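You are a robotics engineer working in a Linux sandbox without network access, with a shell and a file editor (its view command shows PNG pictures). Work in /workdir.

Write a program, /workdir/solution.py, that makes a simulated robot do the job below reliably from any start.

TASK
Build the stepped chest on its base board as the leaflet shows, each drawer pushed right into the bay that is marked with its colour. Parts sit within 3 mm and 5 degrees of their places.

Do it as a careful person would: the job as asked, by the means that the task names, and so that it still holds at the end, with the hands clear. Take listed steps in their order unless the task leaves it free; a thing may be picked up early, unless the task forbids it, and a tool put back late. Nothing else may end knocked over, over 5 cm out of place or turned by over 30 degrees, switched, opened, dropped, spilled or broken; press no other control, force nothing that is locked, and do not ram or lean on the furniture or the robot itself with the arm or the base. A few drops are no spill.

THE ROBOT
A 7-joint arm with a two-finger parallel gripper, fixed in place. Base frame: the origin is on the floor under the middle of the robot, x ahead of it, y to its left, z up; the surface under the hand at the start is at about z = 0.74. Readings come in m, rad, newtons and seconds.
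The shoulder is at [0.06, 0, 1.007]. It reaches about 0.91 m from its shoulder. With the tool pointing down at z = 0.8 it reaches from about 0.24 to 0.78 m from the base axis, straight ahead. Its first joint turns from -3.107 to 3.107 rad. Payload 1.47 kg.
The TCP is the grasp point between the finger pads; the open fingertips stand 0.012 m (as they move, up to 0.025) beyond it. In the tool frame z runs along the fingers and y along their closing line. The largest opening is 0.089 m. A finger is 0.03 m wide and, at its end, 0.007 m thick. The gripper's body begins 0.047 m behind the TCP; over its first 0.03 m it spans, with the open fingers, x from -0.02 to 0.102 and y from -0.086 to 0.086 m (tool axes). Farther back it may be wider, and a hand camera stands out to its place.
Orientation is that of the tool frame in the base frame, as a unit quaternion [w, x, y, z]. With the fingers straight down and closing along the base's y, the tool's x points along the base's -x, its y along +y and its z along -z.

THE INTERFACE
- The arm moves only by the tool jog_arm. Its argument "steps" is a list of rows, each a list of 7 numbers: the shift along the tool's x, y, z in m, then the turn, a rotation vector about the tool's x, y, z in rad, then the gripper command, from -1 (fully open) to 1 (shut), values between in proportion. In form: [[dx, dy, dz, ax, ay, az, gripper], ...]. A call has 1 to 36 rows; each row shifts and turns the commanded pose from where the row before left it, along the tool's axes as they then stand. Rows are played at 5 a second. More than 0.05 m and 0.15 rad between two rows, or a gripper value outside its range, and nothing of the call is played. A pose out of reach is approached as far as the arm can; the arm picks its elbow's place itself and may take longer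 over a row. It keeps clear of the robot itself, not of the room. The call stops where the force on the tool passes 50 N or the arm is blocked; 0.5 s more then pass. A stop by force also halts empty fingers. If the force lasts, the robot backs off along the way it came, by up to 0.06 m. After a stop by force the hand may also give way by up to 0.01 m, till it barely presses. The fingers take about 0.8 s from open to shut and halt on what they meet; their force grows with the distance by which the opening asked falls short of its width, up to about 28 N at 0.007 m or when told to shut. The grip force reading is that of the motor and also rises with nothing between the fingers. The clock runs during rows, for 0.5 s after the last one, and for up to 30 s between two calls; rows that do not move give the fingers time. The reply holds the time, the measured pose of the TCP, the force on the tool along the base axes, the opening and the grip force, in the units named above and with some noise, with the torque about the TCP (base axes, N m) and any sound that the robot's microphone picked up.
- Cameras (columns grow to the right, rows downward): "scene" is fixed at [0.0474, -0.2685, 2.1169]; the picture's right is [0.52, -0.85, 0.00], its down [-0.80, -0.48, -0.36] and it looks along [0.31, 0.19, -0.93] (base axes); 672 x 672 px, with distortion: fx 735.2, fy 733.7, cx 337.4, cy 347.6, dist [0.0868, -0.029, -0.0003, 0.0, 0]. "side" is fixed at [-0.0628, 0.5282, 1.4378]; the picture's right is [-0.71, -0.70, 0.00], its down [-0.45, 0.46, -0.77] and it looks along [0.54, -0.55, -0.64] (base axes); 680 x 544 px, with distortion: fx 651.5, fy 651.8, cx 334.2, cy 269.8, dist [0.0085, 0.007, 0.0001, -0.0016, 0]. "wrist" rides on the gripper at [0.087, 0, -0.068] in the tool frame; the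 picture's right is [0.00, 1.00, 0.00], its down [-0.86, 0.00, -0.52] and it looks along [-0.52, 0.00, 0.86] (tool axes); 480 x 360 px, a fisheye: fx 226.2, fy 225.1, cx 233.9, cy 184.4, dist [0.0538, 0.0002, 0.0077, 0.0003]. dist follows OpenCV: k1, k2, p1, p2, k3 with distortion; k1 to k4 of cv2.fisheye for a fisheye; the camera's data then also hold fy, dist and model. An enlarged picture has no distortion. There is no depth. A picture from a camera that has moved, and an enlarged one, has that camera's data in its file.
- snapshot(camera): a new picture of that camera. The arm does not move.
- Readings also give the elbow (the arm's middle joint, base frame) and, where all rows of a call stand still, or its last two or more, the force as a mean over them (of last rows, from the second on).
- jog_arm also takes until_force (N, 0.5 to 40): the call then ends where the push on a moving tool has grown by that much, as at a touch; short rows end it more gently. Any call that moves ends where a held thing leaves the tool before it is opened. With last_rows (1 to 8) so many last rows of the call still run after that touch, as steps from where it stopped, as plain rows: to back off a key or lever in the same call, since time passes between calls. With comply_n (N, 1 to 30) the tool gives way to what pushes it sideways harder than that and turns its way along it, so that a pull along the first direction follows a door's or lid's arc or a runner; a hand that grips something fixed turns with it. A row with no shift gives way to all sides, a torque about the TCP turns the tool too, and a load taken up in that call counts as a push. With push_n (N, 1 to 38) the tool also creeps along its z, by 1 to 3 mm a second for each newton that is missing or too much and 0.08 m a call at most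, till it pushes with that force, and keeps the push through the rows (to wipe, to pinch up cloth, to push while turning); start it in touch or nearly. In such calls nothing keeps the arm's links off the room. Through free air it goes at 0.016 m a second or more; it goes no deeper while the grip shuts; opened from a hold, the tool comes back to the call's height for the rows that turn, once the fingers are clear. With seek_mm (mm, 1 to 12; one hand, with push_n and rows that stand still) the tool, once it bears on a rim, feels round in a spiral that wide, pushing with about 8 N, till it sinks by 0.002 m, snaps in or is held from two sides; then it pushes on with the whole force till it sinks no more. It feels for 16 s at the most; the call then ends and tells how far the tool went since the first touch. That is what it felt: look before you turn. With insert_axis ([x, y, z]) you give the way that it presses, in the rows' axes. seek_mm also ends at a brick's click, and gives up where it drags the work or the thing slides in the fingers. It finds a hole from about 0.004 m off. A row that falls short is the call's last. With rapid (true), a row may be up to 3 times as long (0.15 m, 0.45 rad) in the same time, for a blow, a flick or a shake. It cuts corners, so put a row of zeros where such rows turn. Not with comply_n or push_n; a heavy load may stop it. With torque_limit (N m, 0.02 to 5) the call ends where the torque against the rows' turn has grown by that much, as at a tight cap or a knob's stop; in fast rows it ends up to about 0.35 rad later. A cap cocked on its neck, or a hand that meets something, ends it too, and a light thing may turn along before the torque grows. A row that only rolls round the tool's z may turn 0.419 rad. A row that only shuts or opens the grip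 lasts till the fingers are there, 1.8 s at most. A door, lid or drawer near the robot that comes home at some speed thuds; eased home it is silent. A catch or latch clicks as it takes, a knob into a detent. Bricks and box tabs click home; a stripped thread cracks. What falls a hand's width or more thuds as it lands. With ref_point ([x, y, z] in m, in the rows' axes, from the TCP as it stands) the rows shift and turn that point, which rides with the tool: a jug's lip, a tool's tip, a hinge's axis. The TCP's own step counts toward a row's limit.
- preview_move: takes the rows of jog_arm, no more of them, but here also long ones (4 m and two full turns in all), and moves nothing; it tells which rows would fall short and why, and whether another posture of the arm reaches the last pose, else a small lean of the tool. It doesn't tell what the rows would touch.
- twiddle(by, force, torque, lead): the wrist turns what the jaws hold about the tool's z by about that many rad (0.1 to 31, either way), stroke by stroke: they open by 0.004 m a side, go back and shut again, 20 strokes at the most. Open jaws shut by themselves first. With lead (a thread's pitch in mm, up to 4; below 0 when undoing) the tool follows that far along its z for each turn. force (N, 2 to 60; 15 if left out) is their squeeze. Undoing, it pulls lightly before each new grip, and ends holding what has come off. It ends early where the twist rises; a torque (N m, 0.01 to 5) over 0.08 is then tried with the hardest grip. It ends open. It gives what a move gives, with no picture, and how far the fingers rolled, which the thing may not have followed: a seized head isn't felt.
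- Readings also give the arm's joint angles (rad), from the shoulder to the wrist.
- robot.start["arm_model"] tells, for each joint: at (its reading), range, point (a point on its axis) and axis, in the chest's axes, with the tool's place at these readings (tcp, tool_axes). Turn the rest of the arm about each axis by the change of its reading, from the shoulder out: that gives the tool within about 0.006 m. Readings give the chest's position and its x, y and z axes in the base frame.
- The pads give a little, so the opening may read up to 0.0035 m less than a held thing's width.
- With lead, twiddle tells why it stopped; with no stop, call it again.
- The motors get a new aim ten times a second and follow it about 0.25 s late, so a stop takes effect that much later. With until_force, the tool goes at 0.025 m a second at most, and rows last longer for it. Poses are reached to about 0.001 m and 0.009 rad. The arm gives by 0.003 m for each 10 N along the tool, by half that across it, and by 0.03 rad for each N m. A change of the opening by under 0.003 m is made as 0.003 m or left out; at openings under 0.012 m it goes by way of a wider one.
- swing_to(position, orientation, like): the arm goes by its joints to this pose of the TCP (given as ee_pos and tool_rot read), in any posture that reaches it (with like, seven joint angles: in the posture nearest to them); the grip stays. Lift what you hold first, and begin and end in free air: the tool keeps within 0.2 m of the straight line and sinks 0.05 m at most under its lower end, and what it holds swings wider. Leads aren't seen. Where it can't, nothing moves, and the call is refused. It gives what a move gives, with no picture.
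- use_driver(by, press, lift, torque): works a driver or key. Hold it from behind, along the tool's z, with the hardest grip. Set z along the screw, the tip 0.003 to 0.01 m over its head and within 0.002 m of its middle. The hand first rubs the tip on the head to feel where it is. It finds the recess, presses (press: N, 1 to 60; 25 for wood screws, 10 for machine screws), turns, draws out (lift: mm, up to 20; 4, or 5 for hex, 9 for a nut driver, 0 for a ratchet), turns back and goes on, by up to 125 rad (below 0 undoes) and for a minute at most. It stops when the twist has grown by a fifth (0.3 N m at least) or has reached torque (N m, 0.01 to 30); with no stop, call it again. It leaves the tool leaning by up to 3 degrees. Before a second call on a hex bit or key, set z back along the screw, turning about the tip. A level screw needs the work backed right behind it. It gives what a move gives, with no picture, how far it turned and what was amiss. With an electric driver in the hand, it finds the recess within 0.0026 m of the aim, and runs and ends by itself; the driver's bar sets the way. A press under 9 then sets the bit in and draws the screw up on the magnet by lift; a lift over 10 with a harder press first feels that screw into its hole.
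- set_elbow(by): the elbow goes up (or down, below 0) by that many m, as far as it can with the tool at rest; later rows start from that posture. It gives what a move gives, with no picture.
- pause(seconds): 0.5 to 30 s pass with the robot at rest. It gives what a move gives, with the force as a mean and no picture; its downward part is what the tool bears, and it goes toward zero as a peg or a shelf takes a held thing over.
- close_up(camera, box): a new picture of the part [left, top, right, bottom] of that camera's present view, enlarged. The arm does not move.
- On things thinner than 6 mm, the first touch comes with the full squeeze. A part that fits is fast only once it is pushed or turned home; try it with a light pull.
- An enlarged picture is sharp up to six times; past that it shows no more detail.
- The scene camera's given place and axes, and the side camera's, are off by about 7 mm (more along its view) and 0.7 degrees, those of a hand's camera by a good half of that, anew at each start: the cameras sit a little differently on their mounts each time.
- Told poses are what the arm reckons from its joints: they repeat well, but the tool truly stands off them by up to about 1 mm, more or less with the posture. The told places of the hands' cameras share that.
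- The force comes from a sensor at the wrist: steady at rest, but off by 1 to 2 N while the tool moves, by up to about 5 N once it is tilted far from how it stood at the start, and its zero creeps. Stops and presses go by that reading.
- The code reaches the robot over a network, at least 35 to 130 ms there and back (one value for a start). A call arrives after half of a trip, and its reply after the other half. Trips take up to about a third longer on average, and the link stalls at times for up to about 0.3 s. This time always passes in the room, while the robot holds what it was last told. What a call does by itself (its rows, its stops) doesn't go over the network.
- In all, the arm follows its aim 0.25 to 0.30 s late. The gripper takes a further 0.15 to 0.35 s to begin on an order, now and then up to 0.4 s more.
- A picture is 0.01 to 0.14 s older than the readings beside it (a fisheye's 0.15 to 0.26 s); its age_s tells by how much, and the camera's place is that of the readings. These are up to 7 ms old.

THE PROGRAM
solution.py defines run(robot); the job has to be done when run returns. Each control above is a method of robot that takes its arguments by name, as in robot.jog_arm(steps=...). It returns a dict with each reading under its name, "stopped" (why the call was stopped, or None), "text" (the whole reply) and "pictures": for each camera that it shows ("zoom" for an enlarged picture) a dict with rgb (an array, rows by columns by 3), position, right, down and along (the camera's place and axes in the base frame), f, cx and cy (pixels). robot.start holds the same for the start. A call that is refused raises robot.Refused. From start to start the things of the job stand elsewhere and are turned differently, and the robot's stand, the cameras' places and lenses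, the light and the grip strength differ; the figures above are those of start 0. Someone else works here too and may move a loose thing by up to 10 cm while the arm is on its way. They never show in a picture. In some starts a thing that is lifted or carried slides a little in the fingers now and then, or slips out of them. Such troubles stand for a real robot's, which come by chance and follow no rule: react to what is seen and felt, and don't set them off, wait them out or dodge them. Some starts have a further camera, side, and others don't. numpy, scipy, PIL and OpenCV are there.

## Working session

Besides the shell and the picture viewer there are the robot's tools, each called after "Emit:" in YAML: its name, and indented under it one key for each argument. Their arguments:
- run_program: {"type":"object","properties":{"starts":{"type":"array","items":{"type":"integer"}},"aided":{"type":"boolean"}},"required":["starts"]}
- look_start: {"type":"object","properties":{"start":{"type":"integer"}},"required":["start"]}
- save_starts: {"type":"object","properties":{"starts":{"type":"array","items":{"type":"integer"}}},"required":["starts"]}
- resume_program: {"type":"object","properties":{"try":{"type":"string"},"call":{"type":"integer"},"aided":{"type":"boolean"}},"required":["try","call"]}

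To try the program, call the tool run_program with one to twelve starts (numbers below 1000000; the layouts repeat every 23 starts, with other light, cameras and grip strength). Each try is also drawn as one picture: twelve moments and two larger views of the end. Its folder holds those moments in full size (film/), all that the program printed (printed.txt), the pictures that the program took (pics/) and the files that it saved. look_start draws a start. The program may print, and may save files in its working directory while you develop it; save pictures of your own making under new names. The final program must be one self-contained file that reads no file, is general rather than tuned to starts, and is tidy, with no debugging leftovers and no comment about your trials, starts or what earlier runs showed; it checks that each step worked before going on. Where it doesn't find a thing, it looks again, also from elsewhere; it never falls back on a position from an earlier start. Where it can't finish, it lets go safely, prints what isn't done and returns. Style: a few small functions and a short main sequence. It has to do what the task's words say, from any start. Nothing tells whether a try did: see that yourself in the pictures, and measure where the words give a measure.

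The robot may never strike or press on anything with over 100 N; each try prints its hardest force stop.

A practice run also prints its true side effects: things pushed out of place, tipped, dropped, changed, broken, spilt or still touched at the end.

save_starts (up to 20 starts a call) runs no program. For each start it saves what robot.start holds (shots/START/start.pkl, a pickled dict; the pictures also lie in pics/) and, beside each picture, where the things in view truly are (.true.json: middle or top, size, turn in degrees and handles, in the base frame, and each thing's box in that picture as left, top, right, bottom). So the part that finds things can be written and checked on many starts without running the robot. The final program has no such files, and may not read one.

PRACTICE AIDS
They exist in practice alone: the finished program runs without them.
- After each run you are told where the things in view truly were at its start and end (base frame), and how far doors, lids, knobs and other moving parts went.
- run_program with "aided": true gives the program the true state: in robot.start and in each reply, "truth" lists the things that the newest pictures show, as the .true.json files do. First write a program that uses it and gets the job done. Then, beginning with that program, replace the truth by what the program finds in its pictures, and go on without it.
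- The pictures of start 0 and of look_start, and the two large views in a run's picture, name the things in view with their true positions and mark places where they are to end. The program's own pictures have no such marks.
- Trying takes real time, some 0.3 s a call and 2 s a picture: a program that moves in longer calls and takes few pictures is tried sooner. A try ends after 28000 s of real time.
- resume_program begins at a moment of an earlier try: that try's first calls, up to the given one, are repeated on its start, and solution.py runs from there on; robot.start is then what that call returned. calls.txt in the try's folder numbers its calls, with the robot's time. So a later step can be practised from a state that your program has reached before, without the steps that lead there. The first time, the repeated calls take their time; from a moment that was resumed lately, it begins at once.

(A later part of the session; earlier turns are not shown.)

```bash
cd /workdir; cat hunt.py bench.py
```

```text
from contextlib import suppress
from scipy.ndimage import distance_transform_edt
from vision import *


# ---------------------------------------------------------------- finding a part that lies anyhow

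def direction_map(view, segments, thickness):
    """A picture that holds each segment's direction along it."""
    directions = np.zeros(view.rgb.shape[:2] + (2,), np.float32)
    for a, b in np.clip(segments, -3000, 3000):
        cv2.line(directions, np.int32(a * 16), np.int32(b * 16), unit(b - a).tolist(), thickness, shift=4)
    return directions


def share_along(view, directions, segments):
    """How much of each segment runs along those of the map."""
    spots = np.rint(np.linspace(segments[:, 0], segments[:, 1], 7, axis=1)[:, 1:-1]).astype(int)
    shown = view.inside(spots)
    along = directions[spots[..., 1] * shown, spots[..., 0] * shown] * unit(segments[:, 1:] - segments[:, :1])
    return (abs(along.sum(-1)) > 0.995).mean(1)


def straight_edges(view, expected):
    """Base-frame rays through the ends of the picture's straight edges, other than the expected ones; a map of all."""
    detector = cv2.createLineSegmentDetector(quant=1.2)
    found = [detector.detect(np.uint8(view.smooth[..., channel] * 16))[0] for channel in (0, 1)]
    ends = np.concatenate([np.zeros((0, 1, 4))] + [lines for lines in found if lines is not None]).reshape(-1, 2, 2)
    ends = ends[np.linalg.norm(ends[:, 0] - ends[:, 1], axis=1) > 10]
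    new = ends[share_along(view, direction_map(view, view.pixels(expected), 3), ends) < 0.7]
    rays = np.dstack([(new - view.centre) / view.f, np.ones(new.shape[:2])]) @ view.camera[:3, :3].T
    return rays, direction_map(view, ends, 2)


def depth_in(points, solids):
    """How deep (mm) each point lies in the solids; below 0 outside them."""
    middles, axes, halves = boxes(solids)
    local = np.einsum("bij,...bj->...bi", axes, points[..., None, :] - middles)
    return (halves - abs(local)).min(-1).max(-1) / MM


def lines_in_space(views, floor, known, expected):
    """Straight edges that the pictures agree on and that do not lie on the known solids, the longest first."""
    edges, found = [(view, *straight_edges(view, expected)) for view in views], []
    for view, own, _ in edges:
        others = [entry for entry in edges if entry[0] is not view]
        normals = [unit(np.cross(rays[:, 0], rays[:, 1])) for _, rays, _ in others]
        offsets = [normal @ (other.camera - view.camera)[:3, 3] for normal, (other, _, _) in zip(normals, others)]
        depths = (np.concatenate(offsets) / (own @ np.concatenate(normals).T + 1e-12)).swapaxes(1, 2)
        heights = view.camera[2, 3] + own[:, None, :, 2] * depths - floor
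        segment, partner = np.nonzero(((heights > -4 * MM) & (heights < 200 * MM)).all(-1))
        lines = view.camera[:3, 3] + own[segment] * depths[segment, partner, :, None]
        scores = sum(share_along(other, directions, other.pixels(lines)) for other, _, directions in others)
        for k in np.unique(segment[scores > 0.6 * len(others)]):
            mine = np.nonzero(segment == k)[0]
            best = mine[scores[mine] > scores[mine].max() - 0.1]
            found.append(lines[best[np.argsort(lines[best, :, 2].sum(1))[len(best) // 2]]])
    lines = np.reshape(sorted(found, key=lambda line: -np.linalg.norm(line[1] - line[0])), (-1, 2, 3))
    inner = np.linspace(lines[:, 0], lines[:, 1], 5, axis=1)[:, 1:-1]
    kept, covered = [], depth_in(inner, known).min(1) > -2
    for k, (a, b) in enumerate(lines):
        if not covered[k]:
            kept.append(k)
            foot = a + np.clip((inner - a) @ (b - a) / ((b - a) @ (b - a)), 0, 1)[..., None] * (b - a)
            covered |= np.linalg.norm(inner - foot, axis=-1).max(1) < 2.5 * MM
    return lines[kept]


def corners_of(lines):
    """For each two lines that meet at right angles: a frame along them, and how far each runs both ways (m)."""
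    way = unit(lines[:, 1] - lines[:, 0])
    i, j = np.nonzero(abs(way @ way.T) < 0.15)
    z = unit(np.cross(way[i], way[j]))
    axes = np.stack([way[i], np.cross(z, way[i]), z], -1)
    first, second = (lines[i] - lines[i, :1]) @ axes, (lines[j] - lines[i, :1]) @ axes
    origin = second.mean(1) * [1, 0, 0.5]
    frames = np.tile(np.eye(4), (len(i), 1, 1))
    frames[:, :3, :3], frames[:, :3, 3] = axes, lines[i, 0] + (axes @ origin[..., None])[..., 0]
    runs = np.c_[first[..., 0] - origin[:, :1], second[..., 1]] * [-1, 1, -1, 1]
    meet = (runs.min(1) > -20 * MM) & (abs(origin[:, 2]) < 2.5 * MM)
    return frames[meet], runs[meet]


def frames_along(lines):
    """For each line a frame at its middle with x along it, and its length."""
    run = lines[:, 1] - lines[:, 0]
    x, y = unit(run), unit(np.cross(run, [0.36, 0.48, 0.8]))
    frames = np.tile(np.eye(4), (len(lines), 1, 1))
    frames[:, :3] = np.stack([x, y, np.cross(x, y), lines.mean(1)], -1)
    return frames, np.linalg.norm(run, axis=1)


def matching_poses(lines, edges):
    """Poses that lay a corner of the edges on a corner of the lines, or an edge on a line as long as itself."""
    both_ways = np.concatenate([edges, edges[:, ::-1]])
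    (seen, seen_runs), (own, runs) = corners_of(lines), corners_of(both_ways)
    i, j = np.nonzero((seen_runs[:, None] < runs + 5 * MM).all(-1))
    poses = [seen[i] @ np.linalg.inv(own[j])]
    (seen, seen_lengths), (own, lengths) = frames_along(lines), frames_along(both_ways)
    i, j = np.nonzero((abs(seen_lengths[:, None] - lengths) < 5 * MM) & (lengths > 25 * MM))
    return np.concatenate(poses + [seen[i] @ turn(roll) @ np.linalg.inv(own[j]) for roll in np.arange(0, 2 * np.pi, 0.2)])


def pose_guesses(lines, shape, count):
    """Distinct poses that lay the shape's edges on much of these lines, each with the length that it explains."""
    edges = shape.edges[np.linalg.norm(shape.edges[:, 1] - shape.edges[:, 0], axis=1) > 6 * MM]
    poses, size, low = matching_poses(lines, edges), np.ptp(shape.corners, axis=0), shape.corners.min(0) - 6 * MM
    free = np.ones(np.int32(size / MM + 13), bool)
    free[tuple(np.int32((np.linspace(edges[:, 0], edges[:, 1], 200) - low) / MM).reshape(-1, 3).T)] = False
    nearness = np.maximum(0, 1 - distance_transform_edt(free) / 4)
    points, lengths = np.linspace(lines[:, 0], lines[:, 1], 5)[1:-1].reshape(-1, 3), frames_along(lines)[1]
    scores = np.zeros(len(poses) + 1)
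    for some in np.array_split(np.arange(len(poses)), len(poses) // 1000 + 1):
        cells = np.clip(np.int32(((points - poses[some, None, :3, 3]) @ poses[some, :3, :3] - low) / MM), 0, np.array(free.shape) - 1)
        scores[some] = lengths @ nearness[tuple(cells.T)].reshape(3, len(lines), len(some)).min(0)
    axes, guesses = poses[:, :3, :3], []
    outlines = np.c_[poses[:, :3] @ [*shape.middle, 1], (axes * size @ axes.swapaxes(1, 2)).reshape(-1, 9) / 2]
    while len(guesses) < count and scores.max() > 0:
        k = scores.argmax()
        guesses.append((scores[k], poses[k]))
        scores[:-1][abs(outlines - outlines[k]).max(1) < 6 * MM] = 0
    return guesses


def best_fit(views, shape, guesses, known, reaches):
    """Of the weighted guesses the one that the pictures bear out best, fitted, and its support.
    It counts against a pose that it floats or sinks into something."""
    best, obstacles = (0, None, 0), boxes(known)
    for weight, T in guesses:
        T, support = refine(views, shape, T, (4, 4, 4, 80, 80, 80), reaches, known, shape.middle)
        amiss = max(gap(boxes([(T, shape.blocks)]), obstacles), -gap(boxes([(T, shape.blocks[:1])]), obstacles))
        support -= max(0, amiss - 4) / 40
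        DEBUG.append((weight, support, amiss, T))
        if weight * support > best[0]:
            best = weight * support, T, support
    return best[1:]
DEBUG=[]


def look_around(arm, eye, point, extent):
    """Pictures of the space within extent (mm) of a point, from above and from four sides."""
    views = []
    for aside, ahead in ((0, 0.1), (0.45, 0.1), (0, -0.3), (-0.45, 0.1), (0, 0.5)):
        attitude = turn(z=np.arctan2(point[1], point[0])) @ turn(aside, ahead) @ hand(0, -0.3)
        T = eye.viewpoint(point, 0.38, attitude, 0.3)
        with suppress(Trouble):
            arm.travel(pose([*arm.overhead(T)[:2, 3], 1.07], T[:3, :3]))
            views.append(eye.look(point + box_corners(np.outer(extent, (-1, 1))) * MM, 0))
    return views
from collections import namedtuple
from scipy.optimize import linear_sum_assignment
from hunt import *


# ---------------------------------------------------------------- the bench

Part = namedtuple("Part", "name shape place fit")
Thing = namedtuple("Thing", "name shape pose")
DRAWER_NAMES = ("left bay drawer", "middle bay drawer", "right bay drawer")
BOARDS = {"wide top board": WIDE_TOP, "narrow top board": NARROW_TOP, "shelf board": SHELF}
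RACKS = ((UPRIGHT_RACK, (-75, -25, 25, 75), UPRIGHTS),
         (PANEL_RACK, (-105, -35, 35, 105), {**PANELS, "crest strip": CREST}))


class Bench:
    """What is known of the bench: the fixtures, the chest so far, the loose parts and the part in the hand."""

    def __init__(self, arm, plan):
        self.arm, self.eye = arm, Eye(arm)
        self.wanted, self.fixtures, self.built, self.stock = list(plan), [], [], []
        self.homes, self.spots, self.marks = [], [], []
        self.chest = self.floor = self.last_seen = self.load = None

    def solids(self, but=None):
        return [(thing.pose, thing.shape.blocks) for thing in self.fixtures + self.built + self.stock if thing is not but]

    def lacks(self, name):
        return [part.name for part in self.wanted].count(name) > [thing.name for thing in self.stock].count(name)

    def lacking(self):
        return {part.name: part.shape for part in self.wanted if self.lacks(part.name)}

    def forget(self, thing):
        self.stock = [other for other in self.stock if other is not thing]

    def vacant(self, shape, T):
        """Whether the middle of the shape lies outside the base board and the loose parts that are known."""
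        for _, other, P in [Thing("base board", BASE, self.chest)] + self.stock:
            offset = apply(inv(P) @ T, shape.middle) - other.middle
            if (abs(offset) < np.ptp(other.corners, axis=0) / 2 + 10 * MM)[:2].all():
                return False
        return True

    def candidates(self, views, shape, count):
        found = search(views, shape, self.floor, self.chest[:2, 3], np.array([0.37, 0.62]), count, 2 * MM)
        return ((score, T) for score, T in found if self.vacant(shape, T))

    def drawer_name(self, views, T):
        """The name of the bay whose mark has the colour of this drawer's front, or None."""
        faces = np.array([[(-18, 3, 37), (18, 3, 37)], [(-18, 3, 0), (18, 3, 0)], [(-18, 0, 30), (18, 0, 30)],
                          [(-23.2, 3, 5), (-23.2, 3, 32)], [(23.2, 3, 5), (23.2, 3, 32)]])
        uppermost = faces[(faces.mean(1) @ T[2, :3]).argmax()]
        differences = np.linalg.norm(self.marks - colour_along(views, T, *uppermost), axis=1)
        return DRAWER_NAMES[differences.argmin()] if differences.min() < 4 else None

    def stock_drawers(self, views):
        fits = [refine(views, DRAWER, T @ flip, FLAT, (4, 3, 2, 1.2, 1.2)) for _, T in self.candidates(views, DRAWER, 20)
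                for flip in (np.eye(4), shift(y=83.5) @ turn(z=np.pi))]
        for T, support in sorted(fits, key=lambda fit: -fit[1]):
            name = self.drawer_name(views, T)
            if support > 0.45 and self.lacks(name) and self.vacant(DRAWER, T):
                self.stock.append(Thing(name, DRAWER, T))
                self.spots.append(apply(T, [0, 32 * MM, 0]))

    def stock_boards(self, views, name, shape):
        for score, T in self.candidates(views, shape, 12):
            T, support = refine(views, shape, T, FLAT, (4, 3, 2, 1.2, 1.2))
            if score > 0.6 and support > 0.6 and self.lacks(name):
                self.stock.append(Thing(name, shape, T))
                self.fixtures.append(Thing("rails", RAILS, T))

    def stock_rack(self, views, rack, slots, shapes):
        """Finds a rack, looks at it from two sides and tells which part stands in which slot."""
        space = box_corners([(slots[0] - 30, slots[-1] + 30), (-45, 45), (10, 140)]) * MM
        for _, T in self.candidates(views, rack, 3):
            T, close = refine(views, rack, T, FLAT, (4, 3, 2, 1.2, 1.2))[0], []
            for side in (-0.5, 0.5):
                self.arm.travel(self.eye.viewpoint(apply(T, [0, 0, 0.06]), 0.3, hand(heading(T) + np.pi / 2 + side, -0.7), 0.2))
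                close.append(self.eye.look(apply(T, space), 0))
            T, _ = refine(close, rack, T, FLAT, (6, 4, 3, 2, 1.2, 1))
            fits = [[refine(close, shape, T @ shift(x, 0, shape.rest), (1.5, 1.5, 0.5, 10, 10, 10), (3, 2, 1.2, 1, 1),
                            [(T, rack.blocks)]) for x in slots] for shape in shapes.values()]
            _, choice = linear_sum_assignment([[-support for _, support in row] for row in fits])
            found = [row[slot] for row, slot in zip(fits, choice)]
            print("  rack", *[f"{support:.2f}" for _, support in found], end="")  # DEBUG
            if np.mean([support for _, support in found]) > 0.55:
                self.fixtures.append(Thing("rack", rack, T))
                self.stock += [Thing(name, shape, P) for (name, shape), (P, _) in zip(shapes.items(), found)]
                return

    def chart(self, views):
        """Notes the fixtures, the colours of the bays' marks and the bare places on the mat."""
        leaflet = search(views, LEAFLET, self.floor, apply(self.chest, [0.17, 0.25, 0]), np.array([0.16, 0.4]), grain=4 * MM)[0][1]
        self.fixtures = [Thing("table", TABLE, self.chest @ shift(z=-BASE_HEIGHT)), Thing("base board", BASE, self.chest),
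                         Thing("underlay", UNDERLAY, self.chest), Thing("leaflet", LEAFLET, leaflet @ turn(x=-0.45))]
        self.marks = np.array([colour_along(views, self.chest, (x0 + 3, -56, 0), (x1 - 3, -56, 0)) for x0, x1, _, _ in MARKS])
        self.spots = free_spots(views, self.chest)

    def take_stock(self):
        """Measures the base board and surveys the bench; again from other places while parts are lacking."""
        self.chest = calibrate(self.arm, self.eye)
        self.floor, self.last_seen = self.chest[2, 3] - BASE_HEIGHT * MM, self.chest[:3, 3]
        for offset in (0, 0.07, -0.07):
            views = survey(self.arm, self.eye, self.chest, offset)
            if not self.fixtures:
                self.chart(views)
            self.stock_drawers(views)
            for name, shape in BOARDS.items():
                self.stock_boards(views, name, shape)
            for rack, slots, shapes in RACKS:
                if all(map(self.lacks, shapes)):
                    self.stock_rack(views, rack, slots, shapes)
            print("  lacks", list(self.lacking()), "spots", len(self.spots))  # DEBUG
            if not self.lacking():
                break
        self.homes = [thing for thing in self.stock if thing.shape is not DRAWER]

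    def examine(self, name, shape, T):
        """Looks from all sides at what seems to be such a part at T, and adds it to the stock if it is one."""
        views = look_around(self.arm, self.eye, apply(T, shape.middle), np.ptp(apply(T, shape.corners), axis=0) / MM / 2 + 10)
        guesses = [(1, P) for P in shape.turned(T, (X, Y, Z))]
        DEBUG.clear()  # DEBUG
        T, support = best_fit(views, shape, guesses, self.solids(), (3, 2, 1.2, 0.8, 0.8))
        print("exam", *[f"{entry[1]:.2f}" for entry in DEBUG], *[] if T is None else [apply(inv(self.chest) @ T, shape.middle).round(3) * 1e3, T[2, :3].round(2).tolist()], end=" ")  # DEBUG
        if support > 0.6:
            name = shape is DRAWER and self.drawer_name(views, T) or name
            self.stock.insert(0, Thing(name, shape, T))

    def hunt(self, point):
        """Looks round a point: forgets the loose parts that have gone from there and looks for all that are lacking."""
        views = look_around(self.arm, self.eye, np.array([*point[:2], self.floor + 0.02]), (140, 140, 25))
        if len(views) < 3:
            return
        for thing in self.stock:
            if np.linalg.norm((apply(thing.pose, thing.shape.middle) - point)[:2]) < 0.16:
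                if refine(views, thing.shape, thing.pose, (1, 1, 1, 10, 10, 10), (2, 1.5, 1.2), self.solids(thing))[1] < 0.5:
                    print("gone", thing.name, end=" ")  # DEBUG
                    self.forget(thing)
        expected = np.concatenate([apply(T, shape.edges) for _, shape, T in self.fixtures + self.built + self.stock])
        lines = lines_in_space(views, self.floor, self.solids(), expected)
        import devrun; devrun.EXTRA.append((self.lacking(), point, views, self.fixtures + self.built + self.stock))  # DEBUG
        for name, shape in self.lacking().items():
            guesses = [(length ** 0.3, T) for length, T in pose_guesses(lines, shape, 20)]
            T, support = best_fit(views, shape, guesses, self.solids(), (4, 2.5, 1.5, 1.2))
            print(f"hunt{len(devrun.EXTRA) - 1} {support:.2f}", end=" ")  # DEBUG
            if support > 0.65:
                self.examine(name, shape, T)

    def find(self, name):
        """The loose parts of that name; if none is known, it is looked for where it was last, then all over the bench."""
        grid = [apply(self.chest, [x, y, 0]) for x in (-0.4, -0.2, 0, 0.2, 0.4) for y in (-0.13, 0.05, 0.23)]
        for point in [self.last_seen] + sorted(grid, key=lambda point: np.linalg.norm(point - self.last_seen)):
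            if name not in [thing.name for thing in self.stock]:
                self.hunt(point)
        found = [thing for thing in self.stock if thing.name == name]
        if not found:
            raise Lost("it was not found")
        return found
```

```bash
cd /workdir; cat handling.py
```

```text
from itertools import chain, islice, product
from bench import *


# ---------------------------------------------------------------- gripping

Grasp = namedtuple("Grasp", "pose width")
PLAY = 12


def pinch(at, depth, width, camera_side, lean=0.0):
    """A grasp from above whose fingers cross the point at (mm) and end depth beyond it."""
    return Grasp(shift(*at) @ hand(camera_side, lean) @ shift(z=depth - tip_length(width)), width)


def corner_pinch(at, width, camera_side, lean):
    """A grasp that has the fingertips' corners away from the camera at that point (mm)."""
    return Grasp(shift(*at) @ hand(camera_side, lean) @ shift(15, 0, -tip_length(width)), width)


def rising(T):
    """The steepest way up in the plane of the pads, with the tool at T."""
    return unit([0, 0, 1] - T[2, 1] * T[:3, 1])


def can_grasp(bench, T, grasp, but=None):
    """Whether the hand has room and reach to come down to this grasp on a part at T."""
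    P, blocks, obstacles = T @ grasp.pose, hand_blocks(grasp.width, PLAY), boxes(bench.solids(but))
    if P[2, 2] > -0.35 or abs(P[2, 1]) > 0.8 or gap(boxes([(P, blocks)]), obstacles) < 0:
        return False
    above = shift(*rising(P) * 50) @ P
    high = bench.arm.overhead(above)
    path = [shift(*rising(P) * 25) @ P, *sweep(above, high, [above[:3, 3], high[:3, 3]])]
    return gap(boxes([(Q, blocks) for Q in path]), obstacles) > 0 and bench.arm.reaches(P, above)


def deepest(tip, blocks, obstacles):
    """How far (mm) the hand can go on along its fingers from the pose tip."""
    depth = 0
    for step in (1.5, 11, 5.5, 2.8, 1.4, 0.7, 0.35):
        if gap(boxes([(tip @ shift(z=depth + step), blocks)]), obstacles) > 0.3:
            depth += step
        elif not depth:
            break
    return depth


def grasps_on(shape, T, solids):
    """Grasps across the shape's handles that the hand has room for with the part at T, the firmest first."""
    obstacles, weight, found = boxes(solids + [(T, shape.blocks)]), np.ptp(shape.blocks[0], axis=1).prod() / MM ** 3, []
    for block, axis in shape.handles:
        bounds, size = shape.blocks[block], np.ptp(shape.blocks[block], axis=1) / MM
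        width, blocks = size[axis], hand_blocks(size[axis], PLAY)
        if width > FULL_OPENING - 6 or abs(T[2, axis]) > 0.75:
            continue
        face = box_corners([np.linspace(*bounds[k], 50) if k != axis else bounds[k].mean() for k in range(3)])
        down = unit(T[2, axis] * np.eye(3)[axis] - T[2, :3])
        for closing, lean in product((np.eye(3)[axis], -np.eye(3)[axis]), np.arange(-1.2, 1.21, 0.2)):
            frame = pose(bounds.mean(1), np.c_[np.cross(closing, down), closing, down]) @ turn(y=lean)
            points, middle = apply(inv(frame), face)[:, ::2] / MM, apply(inv(frame), shape.middle)[::2] / MM
            for across in np.linspace(points[:, 0].min() - 10, points[:, 0].max() + 10, 15):
                under = points[abs(points[:, 0] - across) < 14.5]
                tip = frame @ shift(across, 0, under[:, 1].min() - tip_length(width))
                most = deepest(T @ tip, blocks, obstacles)
                for depth in {most, min(most, 10)}:
                    patch = under[under[:, 1] < under[:, 1].min() + depth]
                    if len(patch) / len(face) * size.prod() / width > 8:
                        spread = np.linalg.norm(patch - patch.mean(0), axis=1).mean()
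                        firmness = spread / (1 + weight * np.linalg.norm(patch.mean(0) - middle) / 4e6)
                        found.append((min(firmness, 5) * (1 - 0.15 * abs(lean)), Grasp(tip @ shift(z=depth), width)))
    return [grasp for _, grasp in sorted(found, key=lambda entry: -entry[0])]


def grip(bench, thing, grasp, lift):
    """Looks closely, grips the thing and lifts it; returns its pose in the tool frame."""
    arm, T = bench.arm, thing.pose
    up, upright = rising(T @ grasp.pose), abs(T[2, :3]) > 0.7
    arm.set_opening(grasp.width + PLAY, wait=False)
    arm.travel(shift(*up * 50) @ T @ grasp.pose)
    view = bench.eye.look(apply(T, thing.shape.corners), 10)
    spread = np.r_[np.where(upright, 0.5, 3), np.where(upright, 20, 1)]
    T, support = refine([view], thing.shape, T, spread, blockers=bench.solids(thing))
    print(f"{thing.name[:9]} {support:.2f}", end=" ")  # DEBUG
    bench.forget(thing)
    if support < 0.45:
        raise Trouble("it is not where it was")
    arm.go(shift(*up * 30) @ T @ grasp.pose, rest=0)
    arm.move(T @ grasp.pose, speed=10, until_force=8)
    if np.linalg.norm((arm.pose - T @ grasp.pose)[:3, 3]) > 3 * MM:
        raise Trouble("the fingers met something")
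    arm.set_opening(0)
    if abs(arm.opening - grasp.width) > 0.8: print(f"w{arm.opening - grasp.width:.1f}", end=" ")  # DEBUG
    if abs(arm.opening - grasp.width) > 2.5:
        raise Trouble("the fingers did not close on it")
    arm.holding = arm.opening
    bench.load = thing._replace(pose=step_pose(step_between(arm.pose, T @ grasp.pose) * (1, 0, 1, 0, 1, 0)) @ inv(grasp.pose))
    arm.go(shift(*up * lift) @ arm.aim, speed=10, rest=0, until_force=15)


def let_go(arm, away):
    arm.set_opening(arm.opening + 8)
    arm.go(shift(*away) @ arm.aim, speed=10, rest=2)


# ---------------------------------------------------------------- carrying and putting in

def routes(bench, T):
    """Tool paths that take the held part clear of everything to the tool pose T, low and short ones first."""
    arm, (_, shape, held) = bench.arm, bench.load
    obstacles, blocks, middle = boxes(bench.solids()), hand_blocks(arm.opening), pose(apply(held, shape.middle))
    A, B = arm.aim @ middle, T @ middle
    start, end, options, blocked = A[:3, 3], B[:3, 3], [], set()
    vias = [(start + end) / 2] + [apply(bench.chest, np.array([x, y, 0]) * MM)
                                  for x in range(-300, 301, 50) for y in range(-130, 171, 50)]
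    for via, rise, hop, long_way in product(vias, np.arange(0, 0.22, 0.02), (0, 0.03, 0.07), (False, True)):
        low = start[2] + rise
        high = max(low, end[2]) + hop
        risk = sum(np.linalg.norm((via - point)[:2]) * (1 + 8 * (height - bench.floor)) for point, height in ((start, low), (end, high)))
        corners = [(*start[:2], low), (*via[:2], low), (*via[:2], high), (*end[:2], high)]
        options.append((risk + 4 * (high - start[2]) + 0.4 * long_way, corners, long_way))
    for _, corners, long_way in sorted(options, key=lambda option: option[0]):
        path = []
        for P in sweep(A, B, corners, long_way):
            path.append(P @ inv(middle))
            cell = tuple(np.rint(P[:3] * [4, 4, 4, 70]).flat)
            if cell in blocked or gap(boxes([(path[-1], blocks), (path[-1] @ held, shape.blocks)]), obstacles) < 11:
                blocked.add(cell)
                break
        else:
            yield long_way, path + [T]


def carry(bench, T):
    tries = {False: 0, True: 0}
    import time; t = time.process_time()  # DEBUG
    for long_way, path in routes(bench, T):
        tries[long_way] += 1
        if tries[long_way] <= 4 and bench.arm.can_follow(path):
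            print(f"c{len(path)}h{(path[0] - bench.arm.aim)[2, 3] * 1e3:.0f}" + "long" * long_way + f"t{time.process_time() - t:.0f}" * (time.process_time() - t > 2), end=" ")  # DEBUG
            return bench.arm.go(*path, rest=2)
        if min(tries.values()) >= 4:
            break
    print("carry high", end=" ")  # DEBUG
    bench.arm.travel(T)


def measure_held(bench, trust=0.08):
    """Looks how the part lies in the hand, since it may have slid between the pads; returns its pose in the tool frame."""
    _, shape, held = bench.load
    view, closing = bench.eye.look(apply(bench.arm.pose @ held, shape.corners), 10), abs(held[1, :3]) > 0.7
    pivot = np.clip(apply(inv(held), [0, 0, 15 * MM]), shape.corners.min(0), shape.corners.max(0))
    pads = pose(apply(held, pivot))

    def fitted(slide, play, reaches):
        spread = np.r_[np.where(closing, 0.5, play), np.where(closing, 7 * play, 6)]
        return refine([view], shape, view.tool @ slide @ held, spread, reaches, bench.solids(), pivot)
    T, support = fitted(np.eye(4), 0.6, (1.5, 1, 0.7, 0.5, 0.5))
    print(f"held {support:.2f}", end=" ")  # DEBUG
    for most in (0.15, 0.6):
        slid = max((fitted(pads @ shift(z=sag) @ turn(y=tilt) @ inv(pads), 5, (4, 3, 2, 1.2, 0.7, 0.5, 0.5))
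                    for sag in (0, 5) for tilt in np.arange(-most, most + 0.01, 0.075)), key=lambda fit: fit[1])
        if slid[1] > support + trust:
            T, support = slid
            print(f"SLID {support:.2f}", step_between(view.tool @ held, T) * 1e3, end=" ")  # DEBUG
        if support > 0.6:
            break
    bench.load = bench.load._replace(pose=inv(view.tool) @ T)
    return bench.load.pose


def measure_guides(bench, guides, point):
    """How far the things that guide the held part stand off their places, at that base-frame point."""
    view = bench.eye.look(point + box_corners([(-42, 42)] * 2 + [(-12, 12)]) * MM, 0)
    blockers, offsets, weights = [(view.tool @ bench.load.pose, bench.load.shape.blocks)] + bench.solids(), [np.zeros(3)], [0.1]
    for guide in guides:
        T, support = refine([view], guide.shape, guide.pose, (0.7, 0.7, 0.5, 3, 3, 6), (2, 1.2, 0.7, 0.5, 0.5), blockers)
        offsets.append(apply(T @ inv(guide.pose), point) - point)
        weights.append(support)
    return pose(np.average(offsets, axis=0, weights=weights))


def insert(bench, place, guides, axis, lead, entry, stop, aside=(0, 0, 0)):
    """Moves the held part in against the axis until it is stop (mm) short of its place.
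    Its point lead meets the guides entry (mm) short of the place; it is first measured that far aside from there."""
    arm, axis = bench.arm, np.array(axis)
    way, lead, tail = place[:3, :3] @ axis, np.array(lead) * MM, (lead + axis * (entry - stop)) * MM
    mouth, stand = apply(place @ shift(*axis * entry), lead), place @ shift(*axis * (entry + 14) + aside)
    carry(bench, stand @ inv(bench.load.pose))
    for trust, nudge in ((0.08, 0), (0.02, 0), (0.08, 1.2), (0.08, -1.2), (0.08, 2.4), (0.08, -2.4)):
        held = measure_held(bench, trust)
        goal = shift(*nudge * np.cross(way, arm.pose[:3, 1])) @ measure_guides(bench, guides, mouth) @ place
        room = gap(boxes([(goal @ shift(*axis * stop) @ inv(held), hand_blocks(arm.opening))]), boxes(bench.solids()))
        if room < -1: print(f"room {room:.1f}", end=" ")  # DEBUG
        if room < -4:
            raise Trouble("it lies wrongly in the hand")
        arm.go(goal @ shift(*axis * (entry + 10)) @ inv(held), rest=0)
        arm.settle(goal @ shift(*axis * (entry + 2)) @ inv(held), apply(held, lead), way)

        def to_go(point, short):
            return (apply(goal, point) - apply(arm.pose @ held, point)) / MM + way * short
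        if not arm.glide(way * (to_go(lead, max(entry - 5, stop)) @ way), speed=1.5, rest=2, until_force=5):
            for _ in range(3):
                if not arm.glide(to_go(tail, stop), speed=4, rest=2, until_force=10):
                    break
        left = -to_go(lead, stop) @ way
        if left > 2 or arm.reply["stopped"]: print(f"left {left:.1f}", *[np.round(arm.reply["force"])] * bool(arm.reply["stopped"]), end=" ")  # DEBUG
        if left < (3 if 0 < entry < 10 else 5):
            return
        arm.glide(way * (to_go(lead, entry + 8) @ way), speed=5)
        arm.go(stand @ inv(held), speed=15, rest=2)
    raise Trouble("it did not go in")


# ---------------------------------------------------------------- putting a part right

def is_free(bench, thing, T, margin):
    return gap(boxes([(T, thing.shape.blocks)]), boxes(bench.solids(thing)[1:])) > margin


def on_the_mat(bench, thing, attitudes):
    """Poses with these attitudes on free places of the mat, the nearest places first."""
    near = sorted(bench.spots, key=lambda spot: np.linalg.norm(spot - bench.arm.pose[:3, 3]))
    for spot, R in product(near, attitudes):
        lowest = apply(R, thing.shape.corners)[:, 2].min()
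        T = pose(spot - [*apply(R, thing.shape.middle)[:2], lowest], R[:3, :3])
        if is_free(bench, thing, T, 15):
            yield T


def stands(bench, thing):
    """Free places where such a part can wait the right way up: a slot of its rack, its rails, or for a drawer the mat."""
    shape = thing.shape
    if shape is DRAWER:
        return on_the_mat(bench, thing, [turn(z=heading(bench.chest))])
    homes = [home.pose for home in bench.homes if home.shape is shape or {home.name, thing.name} <= set(UPRIGHTS)]
    return (T for home in homes if is_free(bench, thing, home, -1)
            for T in shape.turned(home, (X, Y, Z) if shape.twins and shape is not CREST else (Z,)))


def layovers(bench, thing, ends):
    """Poses on the mat from which one more grasp brings the thing to one of the ends."""
    shape = thing.shape
    for axis in (X, Y) if shape is DRAWER else [np.ptp(shape.blocks[0], axis=1).argmin()]:
        for down in [np.eye(3)[axis]] + [-np.eye(3)[axis]] * (shape is not DRAWER or axis == X):
            R = pose(rotation=Rotation.align_vectors([0, 0, -1], down)[0].as_matrix())
            lying = pose([0, 0, bench.floor - apply(R, shape.corners)[:, 2].min()]) @ R
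            onward = list(islice((grasp for grasp in grasps_on(shape, lying, bench.solids()[:1])
                                  if any(can_grasp(bench, T, grasp, thing) for T in ends)), 4))
            places = on_the_mat(bench, thing, [turn(z=yaw) @ R for yaw in np.arange(0, 6.2, np.pi / 6)] if onward else [])
            yield list(islice((T for T in places if any(can_grasp(bench, T, grasp, thing) for grasp in onward)), 12))


def set_down(bench, T):
    """Puts the held part down at T, in a rack's slot, on the rails or on the mat, and looks how it lies."""
    name, shape, _ = bench.load
    up, corners, sunk, guides = T[2, :3], apply(T, shape.corners), 0, []
    lowest = shape.middle / MM - up * np.ptp(corners[:, 2]) / MM / 2
    for _, rack, P in bench.fixtures:
        if rack in (UPRIGHT_RACK, PANEL_RACK) and (abs(apply(inv(P), corners.mean(0))[:2]) < rack.size[:2] * MM).all():
            sunk, (x, y) = rack.plan_z - (corners[:, 2].min() - bench.floor) / MM, shape.blocks[0, :2, 1] / MM + 0.5
            guides = [Thing("slot", Shape(ring(-x, x, -y, y, lowest[2] + sunk * up[2]), [(0,) * 6]), T)]
    insert(bench, T, guides, up, lowest, sunk, -1.5)
    let_go(bench.arm, rising(bench.arm.pose) * 50)
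    bench.last_seen = corners.mean(0)
    bench.examine(name, shape, T)


def drag(bench, thing):
    raise Lost("no drag yet")


def plan_restage(bench, thing, grasps):
    """A grasp and a place that bring the thing to where one of the grasps can take it, or one step nearer to that."""
    ends = list(islice((T for T in stands(bench, thing)
                        if any(can_grasp(bench, P, grasp, thing) for grasp in grasps for P in thing.shape.alike(T))), 8))
    handles = grasps_on(thing.shape, thing.pose, bench.solids(thing))
    for places in chain([ends], layovers(bench, thing, ends)):
        for handle in handles:
            fitting = (T for T in places if can_grasp(bench, T, handle, thing))
            for T in islice(fitting, 1):
                if can_grasp(bench, thing.pose, handle, thing):
                    return handle, T
    return None, None


def take(bench, part, place, grasps, lift):
    """Grips such a part with the first of the grasps that the hand has room for, after putting it right if need be."""
    for _ in range(5):
        things = bench.find(part.name)
        for thing, grasp in product(things, grasps):
            for T in sorted(part.shape.alike(thing.pose), key=lambda T: -np.trace(inv(T) @ place)):
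                if T[2, 2] > 0.9 and can_grasp(bench, T, grasp, thing):
                    bench.forget(thing)
                    return grip(bench, thing._replace(pose=T), grasp, lift)
        handle, T = plan_restage(bench, things[0], grasps)
        if handle:
            print(f"\n  restage w{handle.width:.0f} lean {np.arccos(-(things[0].pose @ handle.pose)[2, 2]):.2f} {np.arccos(-(T @ handle.pose)[2, 2]):.2f} to", apply(inv(bench.chest) @ T, part.shape.middle).round(3) * 1e3, T[2, :3].round(), f"@{bench.arm.robot.n}", end=" ")  # DEBUG
            grip(bench, things[0], handle, 30)
            set_down(bench, T)
        else:
            drag(bench, things[0])
    raise Trouble("the hand cannot get at it")


def unload(bench, neatly):
    """Puts the held part back where such parts wait, or else on the mat."""
    grasp = Grasp(inv(bench.load.pose), bench.arm.opening)
    flat = [turn(z=yaw) @ pose(rotation=(bench.arm.pose @ bench.load.pose)[:3, :3]) for yaw in (0, 1.5, -1.5)]
    places = chain(stands(bench, bench.load) if neatly else [], on_the_mat(bench, bench.load, flat))
    for T in places:
        if can_grasp(bench, T, grasp):
            return set_down(bench, T)
    raise Lost("there is no place to put it down")
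```

```bash
cd /workdir; cat skills.py dev_main.py devrun.py fake.py lg.py
```

```text
from handling import *


# ---------------------------------------------------------------- the kinds of parts

LEANS = (0, 0.18, 0.35, 0.5)
FRONT, RIGHT = -np.pi / 2, 0
UP, OUT = (0, 0, 1), (0, -1, 0)


def bay_sides(bench, place):
    """The two uprights of the bay at that place."""
    return [thing for thing in bench.built[:4] if abs((inv(place) @ thing.pose)[0, 3]) < 40 * MM]


def fit_upright(bench, part, place):
    take(bench, part, place, [pinch((0, 0, part.shape.size[2] - 7.5), 18, 9, FRONT, lean) for lean in LEANS], 35)
    insert(bench, place, [Thing("base board", BASE, bench.chest)], UP, (0, 0, -12), 12, -1.5)
    let_go(bench.arm, (0, 0, 45))


def fit_panel(bench, part, place):
    take(bench, part, place, [pinch((2, 0, part.shape.size[2]), 16, 4, RIGHT, lean) for lean in LEANS], 40)
    entry = ROOFS[max(0, BAYS.index(part.place[0]) - 1)]
    insert(bench, place, bay_sides(bench, place), UP, (0, 0, 0), entry, -1.5, (0, 45, 0))
    let_go(bench.arm, (0, 0, 45))


def fit_crest(bench, part, place):
    take(bench, part, place, [pinch((0, 0, 22.5), 12, 6, RIGHT, lean) for lean in LEANS], 30)
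    guides = [thing for thing in bench.built if thing.shape is WIDE_TOP]
    insert(bench, place, guides, UP, (0, 0, -7.5), 7.5, -1.5, (0, 30, 0))
    let_go(bench.arm, (0, 0, 45))


def fit_wide_top(bench, part, place):
    take(bench, part, place, [pinch((0, 25, 8), 7.5, 68.7, FRONT)], 25)
    insert(bench, place, bay_sides(bench, place), UP, (0, 0, 0), 7.5, -1.5)
    let_go(bench.arm, (0, 0, 45))


def fit_narrow_top(bench, part, place):
    """The taller upright leaves no room for a finger, so the board is set down behind its place and pushed home."""
    arm = bench.arm
    take(bench, part, place, [pinch((0, 50, 8), 11, 57.8, FRONT)], 25)
    insert(bench, place @ shift(0.5, 12.5), bay_sides(bench, place), UP, (0, 0, 0), 12, 7.5, (14, 0, 0))
    let_go(arm, (0, 0, 20))
    pusher = place @ pinch((2, 46.9 + 15, 8), 10, 24, FRONT).pose
    arm.go(pusher @ shift(-22, 0, -22), rest=0)
    arm.set_opening(24)
    arm.go(pusher @ shift(-22), speed=10)
    arm.move(pusher, speed=2, until_force=5, rest=2)
    arm.go(pusher @ shift(-5), pusher @ shift(-5, 0, -45), rest=2)


def push_home(bench, place, face, distance):
    """Pushes a part's point face (mm) to its place with the edges of the fingertips."""
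    arm, out = bench.arm, bench.chest[:3, :3] @ OUT
    pusher = place @ corner_pinch(face, 20, FRONT, 0.25).pose
    start = shift(*out * (distance + 22)) @ pusher
    if arm.pose[2, 3] > 1.02:
        arm.set_opening(20, wait=False)
        arm.travel(start)
    arm.go(start, speed=15, rest=0)
    arm.set_opening(20)
    stopped = arm.move(pusher, speed=3, until_force=6, rest=2)
    print(f"push {(arm.pose - pusher)[:3, 3] @ out * 1e3:.1f}", *[np.round(arm.reply["force"])] * bool(stopped), end=" ")  # DEBUG
    arm.go(shift(*out * 30) @ pusher, speed=10, rest=0)
    arm.set_opening(70)


def sticking_out(bench, part, place):
    """How far (mm) such a part sticks out of its bay, if one lies there; it then leaves the stock."""
    for thing in bench.find(part.name):
        for T in part.shape.alike(thing.pose):
            x, y, z, *turns = step_between(place, T) / MM
            if -62 < y < 3 and np.hypot(x, z) < 4 and np.linalg.norm(turns) < 100:
                bench.forget(thing)
                return -y
    return None


def fit_shelf(bench, part, place):
    distance = sticking_out(bench, part, place)
    if distance is None:
        distance = 20
        take(bench, part, place, [corner_pinch((0, -25.5, -2), 52.8, FRONT, 0.25)], 25)
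        insert(bench, place @ shift(z=0.3), bay_sides(bench, place), OUT, (0, 39.5, 3), 80, distance)
        let_go(bench.arm, bench.chest[:3, :3] @ OUT * 25)
    push_home(bench, place, (0, -39.5, 1), distance)


def fit_drawer(bench, part, place):
    """The fingertips push beside the knob, at a height where the hand clears the boards above."""
    distance, lowest = sticking_out(bench, part, place), part.place[2] == 0
    if distance is None:
        distance = 40 if lowest else 25
        take(bench, part, place, [corner_pinch((0, 19, 15), 46.4, FRONT, 0.25)], 30)
        insert(bench, place @ shift(z=2), bay_sides(bench, place), OUT, (0, 77.5, 0), 80, distance)
        let_go(bench.arm, bench.chest[:3, :3] @ OUT * 40)
    push_home(bench, place, (0, 0, 28 if lowest and part.place[0] < BAYS[2] else 12), distance)


# ---------------------------------------------------------------- the job

def offset_from(place, shape, T):
    """How far (mm) the corners of the shape at T are from their places."""
    return min(np.linalg.norm(apply(P, shape.corners) - apply(place, shape.corners), axis=1).max() for P in shape.alike(T)) / MM


def check(bench, part, place):
    view = bench.eye.look(apply(place, part.shape.corners), 10)
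    T, support = refine([view], part.shape, place, (2, 2, 2, 20, 20, 20), blockers=bench.solids())
    print(f"ok {support:.2f} {offset_from(place, part.shape, T):.1f}", step_between(place, T)[:3] * 1e3, end="")  # DEBUG
    if support < 0.4:
        raise Trouble("it is not seen in its place")


def already_there(bench, part, place):
    """Whether a part that got away has dropped right into its place; it then leaves the stock."""
    for thing in bench.find(part.name):
        if offset_from(place, part.shape, thing.pose) < 2:
            bench.forget(thing)
            return True
    return False


def back_off(bench):
    """Takes empty fingers away from where something went wrong."""
    arm = bench.arm
    bench.last_seen = arm.pose[:3, 3]
    if not arm.holding:
        arm.set_opening(arm.opening + 8)
        arm.move(arm.aim @ shift(z=-30), speed=10)
        arm.set_opening(FULL_OPENING, wait=False)


def fit(bench, part):
    """Fits one part, and tries again from wherever it has got to if that goes wrong."""
    place = bench.chest @ shift(*part.place)
    for attempt in range(10):
        try:
            if bench.arm.holding:
                unload(bench, neatly=attempt % 3)
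            if not already_there(bench, part, place):
                part.fit(bench, part, place)
                check(bench, part, place)
            bench.wanted.remove(part)
            bench.built.append(Thing(part.name, part.shape, place))
            return
        except Trouble as trouble:
            print(f"\n!! {part.name}: {trouble} @{bench.arm.robot.n} w{bench.arm.opening:.1f}", (apply(inv(bench.chest), bench.arm.pose[:3, 3]) * 1e3).round(), end=" ")  # DEBUG
            back_off(bench)
    raise Lost("it could not be fitted")


PLAN = [Part(name, shape, (x, 0, 0), fit_upright) for (name, shape), x in zip(UPRIGHTS.items(), COLUMNS)]
PLAN += [Part(name, shape, (x, 37.3, 0), fit_panel) for (name, shape), x in zip(PANELS.items(), BAYS)]
PLAN += [Part("narrow top board", NARROW_TOP, (BAYS[bay] + 5.55, 0, ROOFS[bay]), fit_narrow_top) for bay in (2, 1)]
PLAN += [Part("wide top board", WIDE_TOP, (BAYS[0], 0, ROOFS[0]), fit_wide_top)]
PLAN += [Part("shelf board", SHELF, (BAYS[bay], -4.5, ROOFS[level]), fit_shelf) for bay, level in ((0, 2), (0, 1), (1, 2))]
PLAN += [Part(name, DRAWER, (BAYS[bay], -42.7, z), fit_drawer) for bay, name in enumerate(DRAWER_NAMES) for z in FLOORS[:3 - bay]]
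PLAN += [Part("crest strip", CREST, (BAYS[0], 28, ROOFS[0] + 8), fit_crest)]
import sys,time
sys.path.insert(0,'/workdir')
import devrun
from skills import *
RESUME=None
UNTIL=20
def run(robot):
    robot=devrun.Counting(robot)
    try:
        if RESUME: bench=devrun.restore(robot,'/workdir/runs/'+RESUME+'.pkl')
        else: bench=Bench(Arm(robot),PLAN);bench.take_stock();devrun.save(bench,0);print(f'cp0@{robot.n}')
        for k,part in list(enumerate(PLAN))[len(bench.built):UNTIL]:
            fit(bench,part)
            devrun.save(bench,k+1)
            print(f' cp{k+1}@{robot.n} v{len(devrun.VIEWS)}')
    except (Trouble,Lost) as e: print('TROUBLE',e);devrun.save(bench,'x');print('cpx@',robot.n)
    finally:
        devrun.dump();print('cpu',round(time.process_time()))
"""development hooks: logs every fit with its pictures"""
import sys,pickle,copy,traceback,time
sys.path.insert(0,'/workdir')
import numpy as np
import core,vision
np.set_printoptions(suppress=True,precision=1,linewidth=200)
LOG=[];VIEWS=[];EXTRA=[]
_refine=vision.refine
def refine(views,shape,T,*a,**k):
    o=_refine(views,shape,T,*a,**k)
    if len(views)<=2 or sys._getframe(2).f_code.co_name=='examine':
        ids=[]
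        for v in views:
            if not any(v is w for w in VIEWS): VIEWS.append(v)
            ids.append([v is w for w in VIEWS].index(True))
        LOG.append(dict(who=sys._getframe(1).f_code.co_name,ids=ids,shape=shape,T0=T,T=o[0],sup=o[1],a=a,k=k))
    return o
vision.refine=refine
def bare(v):
    w=copy.copy(v);w.smooth=None;w.eye=copy.copy(v.eye);w.eye.arm=None;w.eye.lens=None;return w
def dump():
    P(open('log.pkl','wb')).dump((LOG,[bare(v) for v in VIEWS],[(n,p,[bare(v) for v in vs],s) for n,p,vs,s in EXTRA]))
def load(run):
    import glob,cv2
    L,V,X=U(open(glob.glob(f'/workdir/runs/{run}/log.pkl')[0],'rb')).load()
    for v in V+[v for x in X or [] for v in x[2]]: v.smooth=cv2.GaussianBlur(np.sqrt(v.rgb.astype(np.float32)),(0,0),0.7)
    return L,V,X
class Counting:
    def __init__(s,robot,n=0):
        global CALLS;CALLS=open('trace.txt','w');s.__dict__.update(r=robot,n=n,start=robot.start,Refused=robot.Refused)
    def __getattr__(s,k):
        f=getattr(s.r,k)
        def g(*a,**kw):
            s.n+=1;r=f(*a,**kw)
            if 'ee_pos' in r and k!='close_up':
                who=[x.name for x in traceback.extract_stack()[-7:-1] if x.name not in('<genexpr>','move','go','g')][-3:]
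                CALLS.write(f"{s.n} {k} {'/'.join(who)} p{(np.array(r['ee_pos'])*1e3).round(1)} q{' '.join(f'{x:.2f}' for x in r['joint angles'])} w{r['grip_width']*1e3:.1f} F{np.round(r['force'],1)} {r['stopped'] or ''} {r.get('sound','') or ''}\n");CALLS.flush()
            elif k=='preview_move' and 'fall short' in r['text']: CALLS.write(f"{s.n} {r['text'][:200]}\n")
            return r
        return g
def shapes():
    v=vision
    return [v.BASE,*v.UPRIGHTS.values(),*v.PANELS.values(),v.CREST,v.NARROW_TOP,v.WIDE_TOP,v.SHELF,v.DRAWER,v.UPRIGHT_RACK,v.PANEL_RACK,v.TABLE,v.LEAFLET,v.UNDERLAY,v.RAILS]
class P(pickle.Pickler):
    def persistent_id(s,o):
        for i,x in enumerate(shapes()):
            if o is x: return i
class U(pickle.Unpickler):
    def persistent_load(s,i): return shapes()[i]
def save(bench,tag):
    import skills
    a=bench.arm
    st=dict(error=bench.eye.error,grip=a.grip,aim=a.aim,holding=a.holding,wanted=[skills.PLAN.index(p) for p in bench.wanted],start=dict(a.robot.start),
        extra={k:v for k,v in bench.__dict__.items() if k not in('arm','eye','wanted')})
    st['start']['pictures']={'wrist':st['start']['pictures']['wrist']}
    P(open(f'cp{tag}.pkl','wb')).dump(st)
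def restore(robot,path):
    import skills
    st=U(open(path,'rb')).load();now=robot.start;robot.start=st['start']
    b=skills.Bench.__new__(skills.Bench);b.arm=core.Arm(robot);b.eye=core.Eye(b.arm)
    b.arm.read(now,False);b.arm.aim=st['aim'];b.arm.grip=st['grip'];b.arm.holding=st['holding'];b.eye.error=st['error']
    b.wanted=[skills.PLAN[i] for i in st['wanted']]
    b.__dict__.update(st['extra']);return b
import pickle,devrun
from skills import *
class R:
    Refused=Exception;n=0
def bench_of(path):
    r=R();st=devrun.U(open(f'/workdir/runs/{path}.pkl','rb')).load();r.start=st['start']
    return devrun.restore(r,f'/workdir/runs/{path}.pkl')
# python3 lg.py run cols size sel  : overlays of logged fits
import sys,devrun
from t_surv import *
L,V,X=devrun.load(sys.argv[1])
ids=sorted({i for l in L for i in l['ids']})
sel=eval('ids'+sys.argv[4]) if sys.argv[4][0]=='[' and ':' in sys.argv[4] else eval(sys.argv[4])
ims=[];size=int(sys.argv[3])
for i in sel:
    ls=[l for l in L if i in l['ids']];v=V[i];z=size/480
    im=cv2.resize(v.rgb,None,fx=z,fy=z,interpolation=cv2.INTER_CUBIC)
    if len(sys.argv)<6:
      for l in [l for k,l in enumerate(ls) if l['who']!='fitted' or k==0][-3:]:
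        bl=l['k'].get('blockers',l['a'][2] if len(l['a'])>2 else ())
        pts,px,run,_=edge_points(v,l['shape'],l['T'],bl)
        for p in (px+.5)*z-.5: cv2.circle(im,tuple((p*16).astype(int)),12,(0,255,255),-1,cv2.LINE_AA,4)
    for l in [l for k,l in enumerate(ls) if l['who']!='fitted' or k==0][-3:]: print(i,l['who'],round(l['sup'],2),step_between(l['T0'],l['T'])*1e3,'at',l['T'][:3,3]*1e3)
    cv2.putText(im,str(i),(3,18),0,.6,(255,255,0),2);ims.append(im)
montage(ims,int(sys.argv[2]),'m0.png')
```

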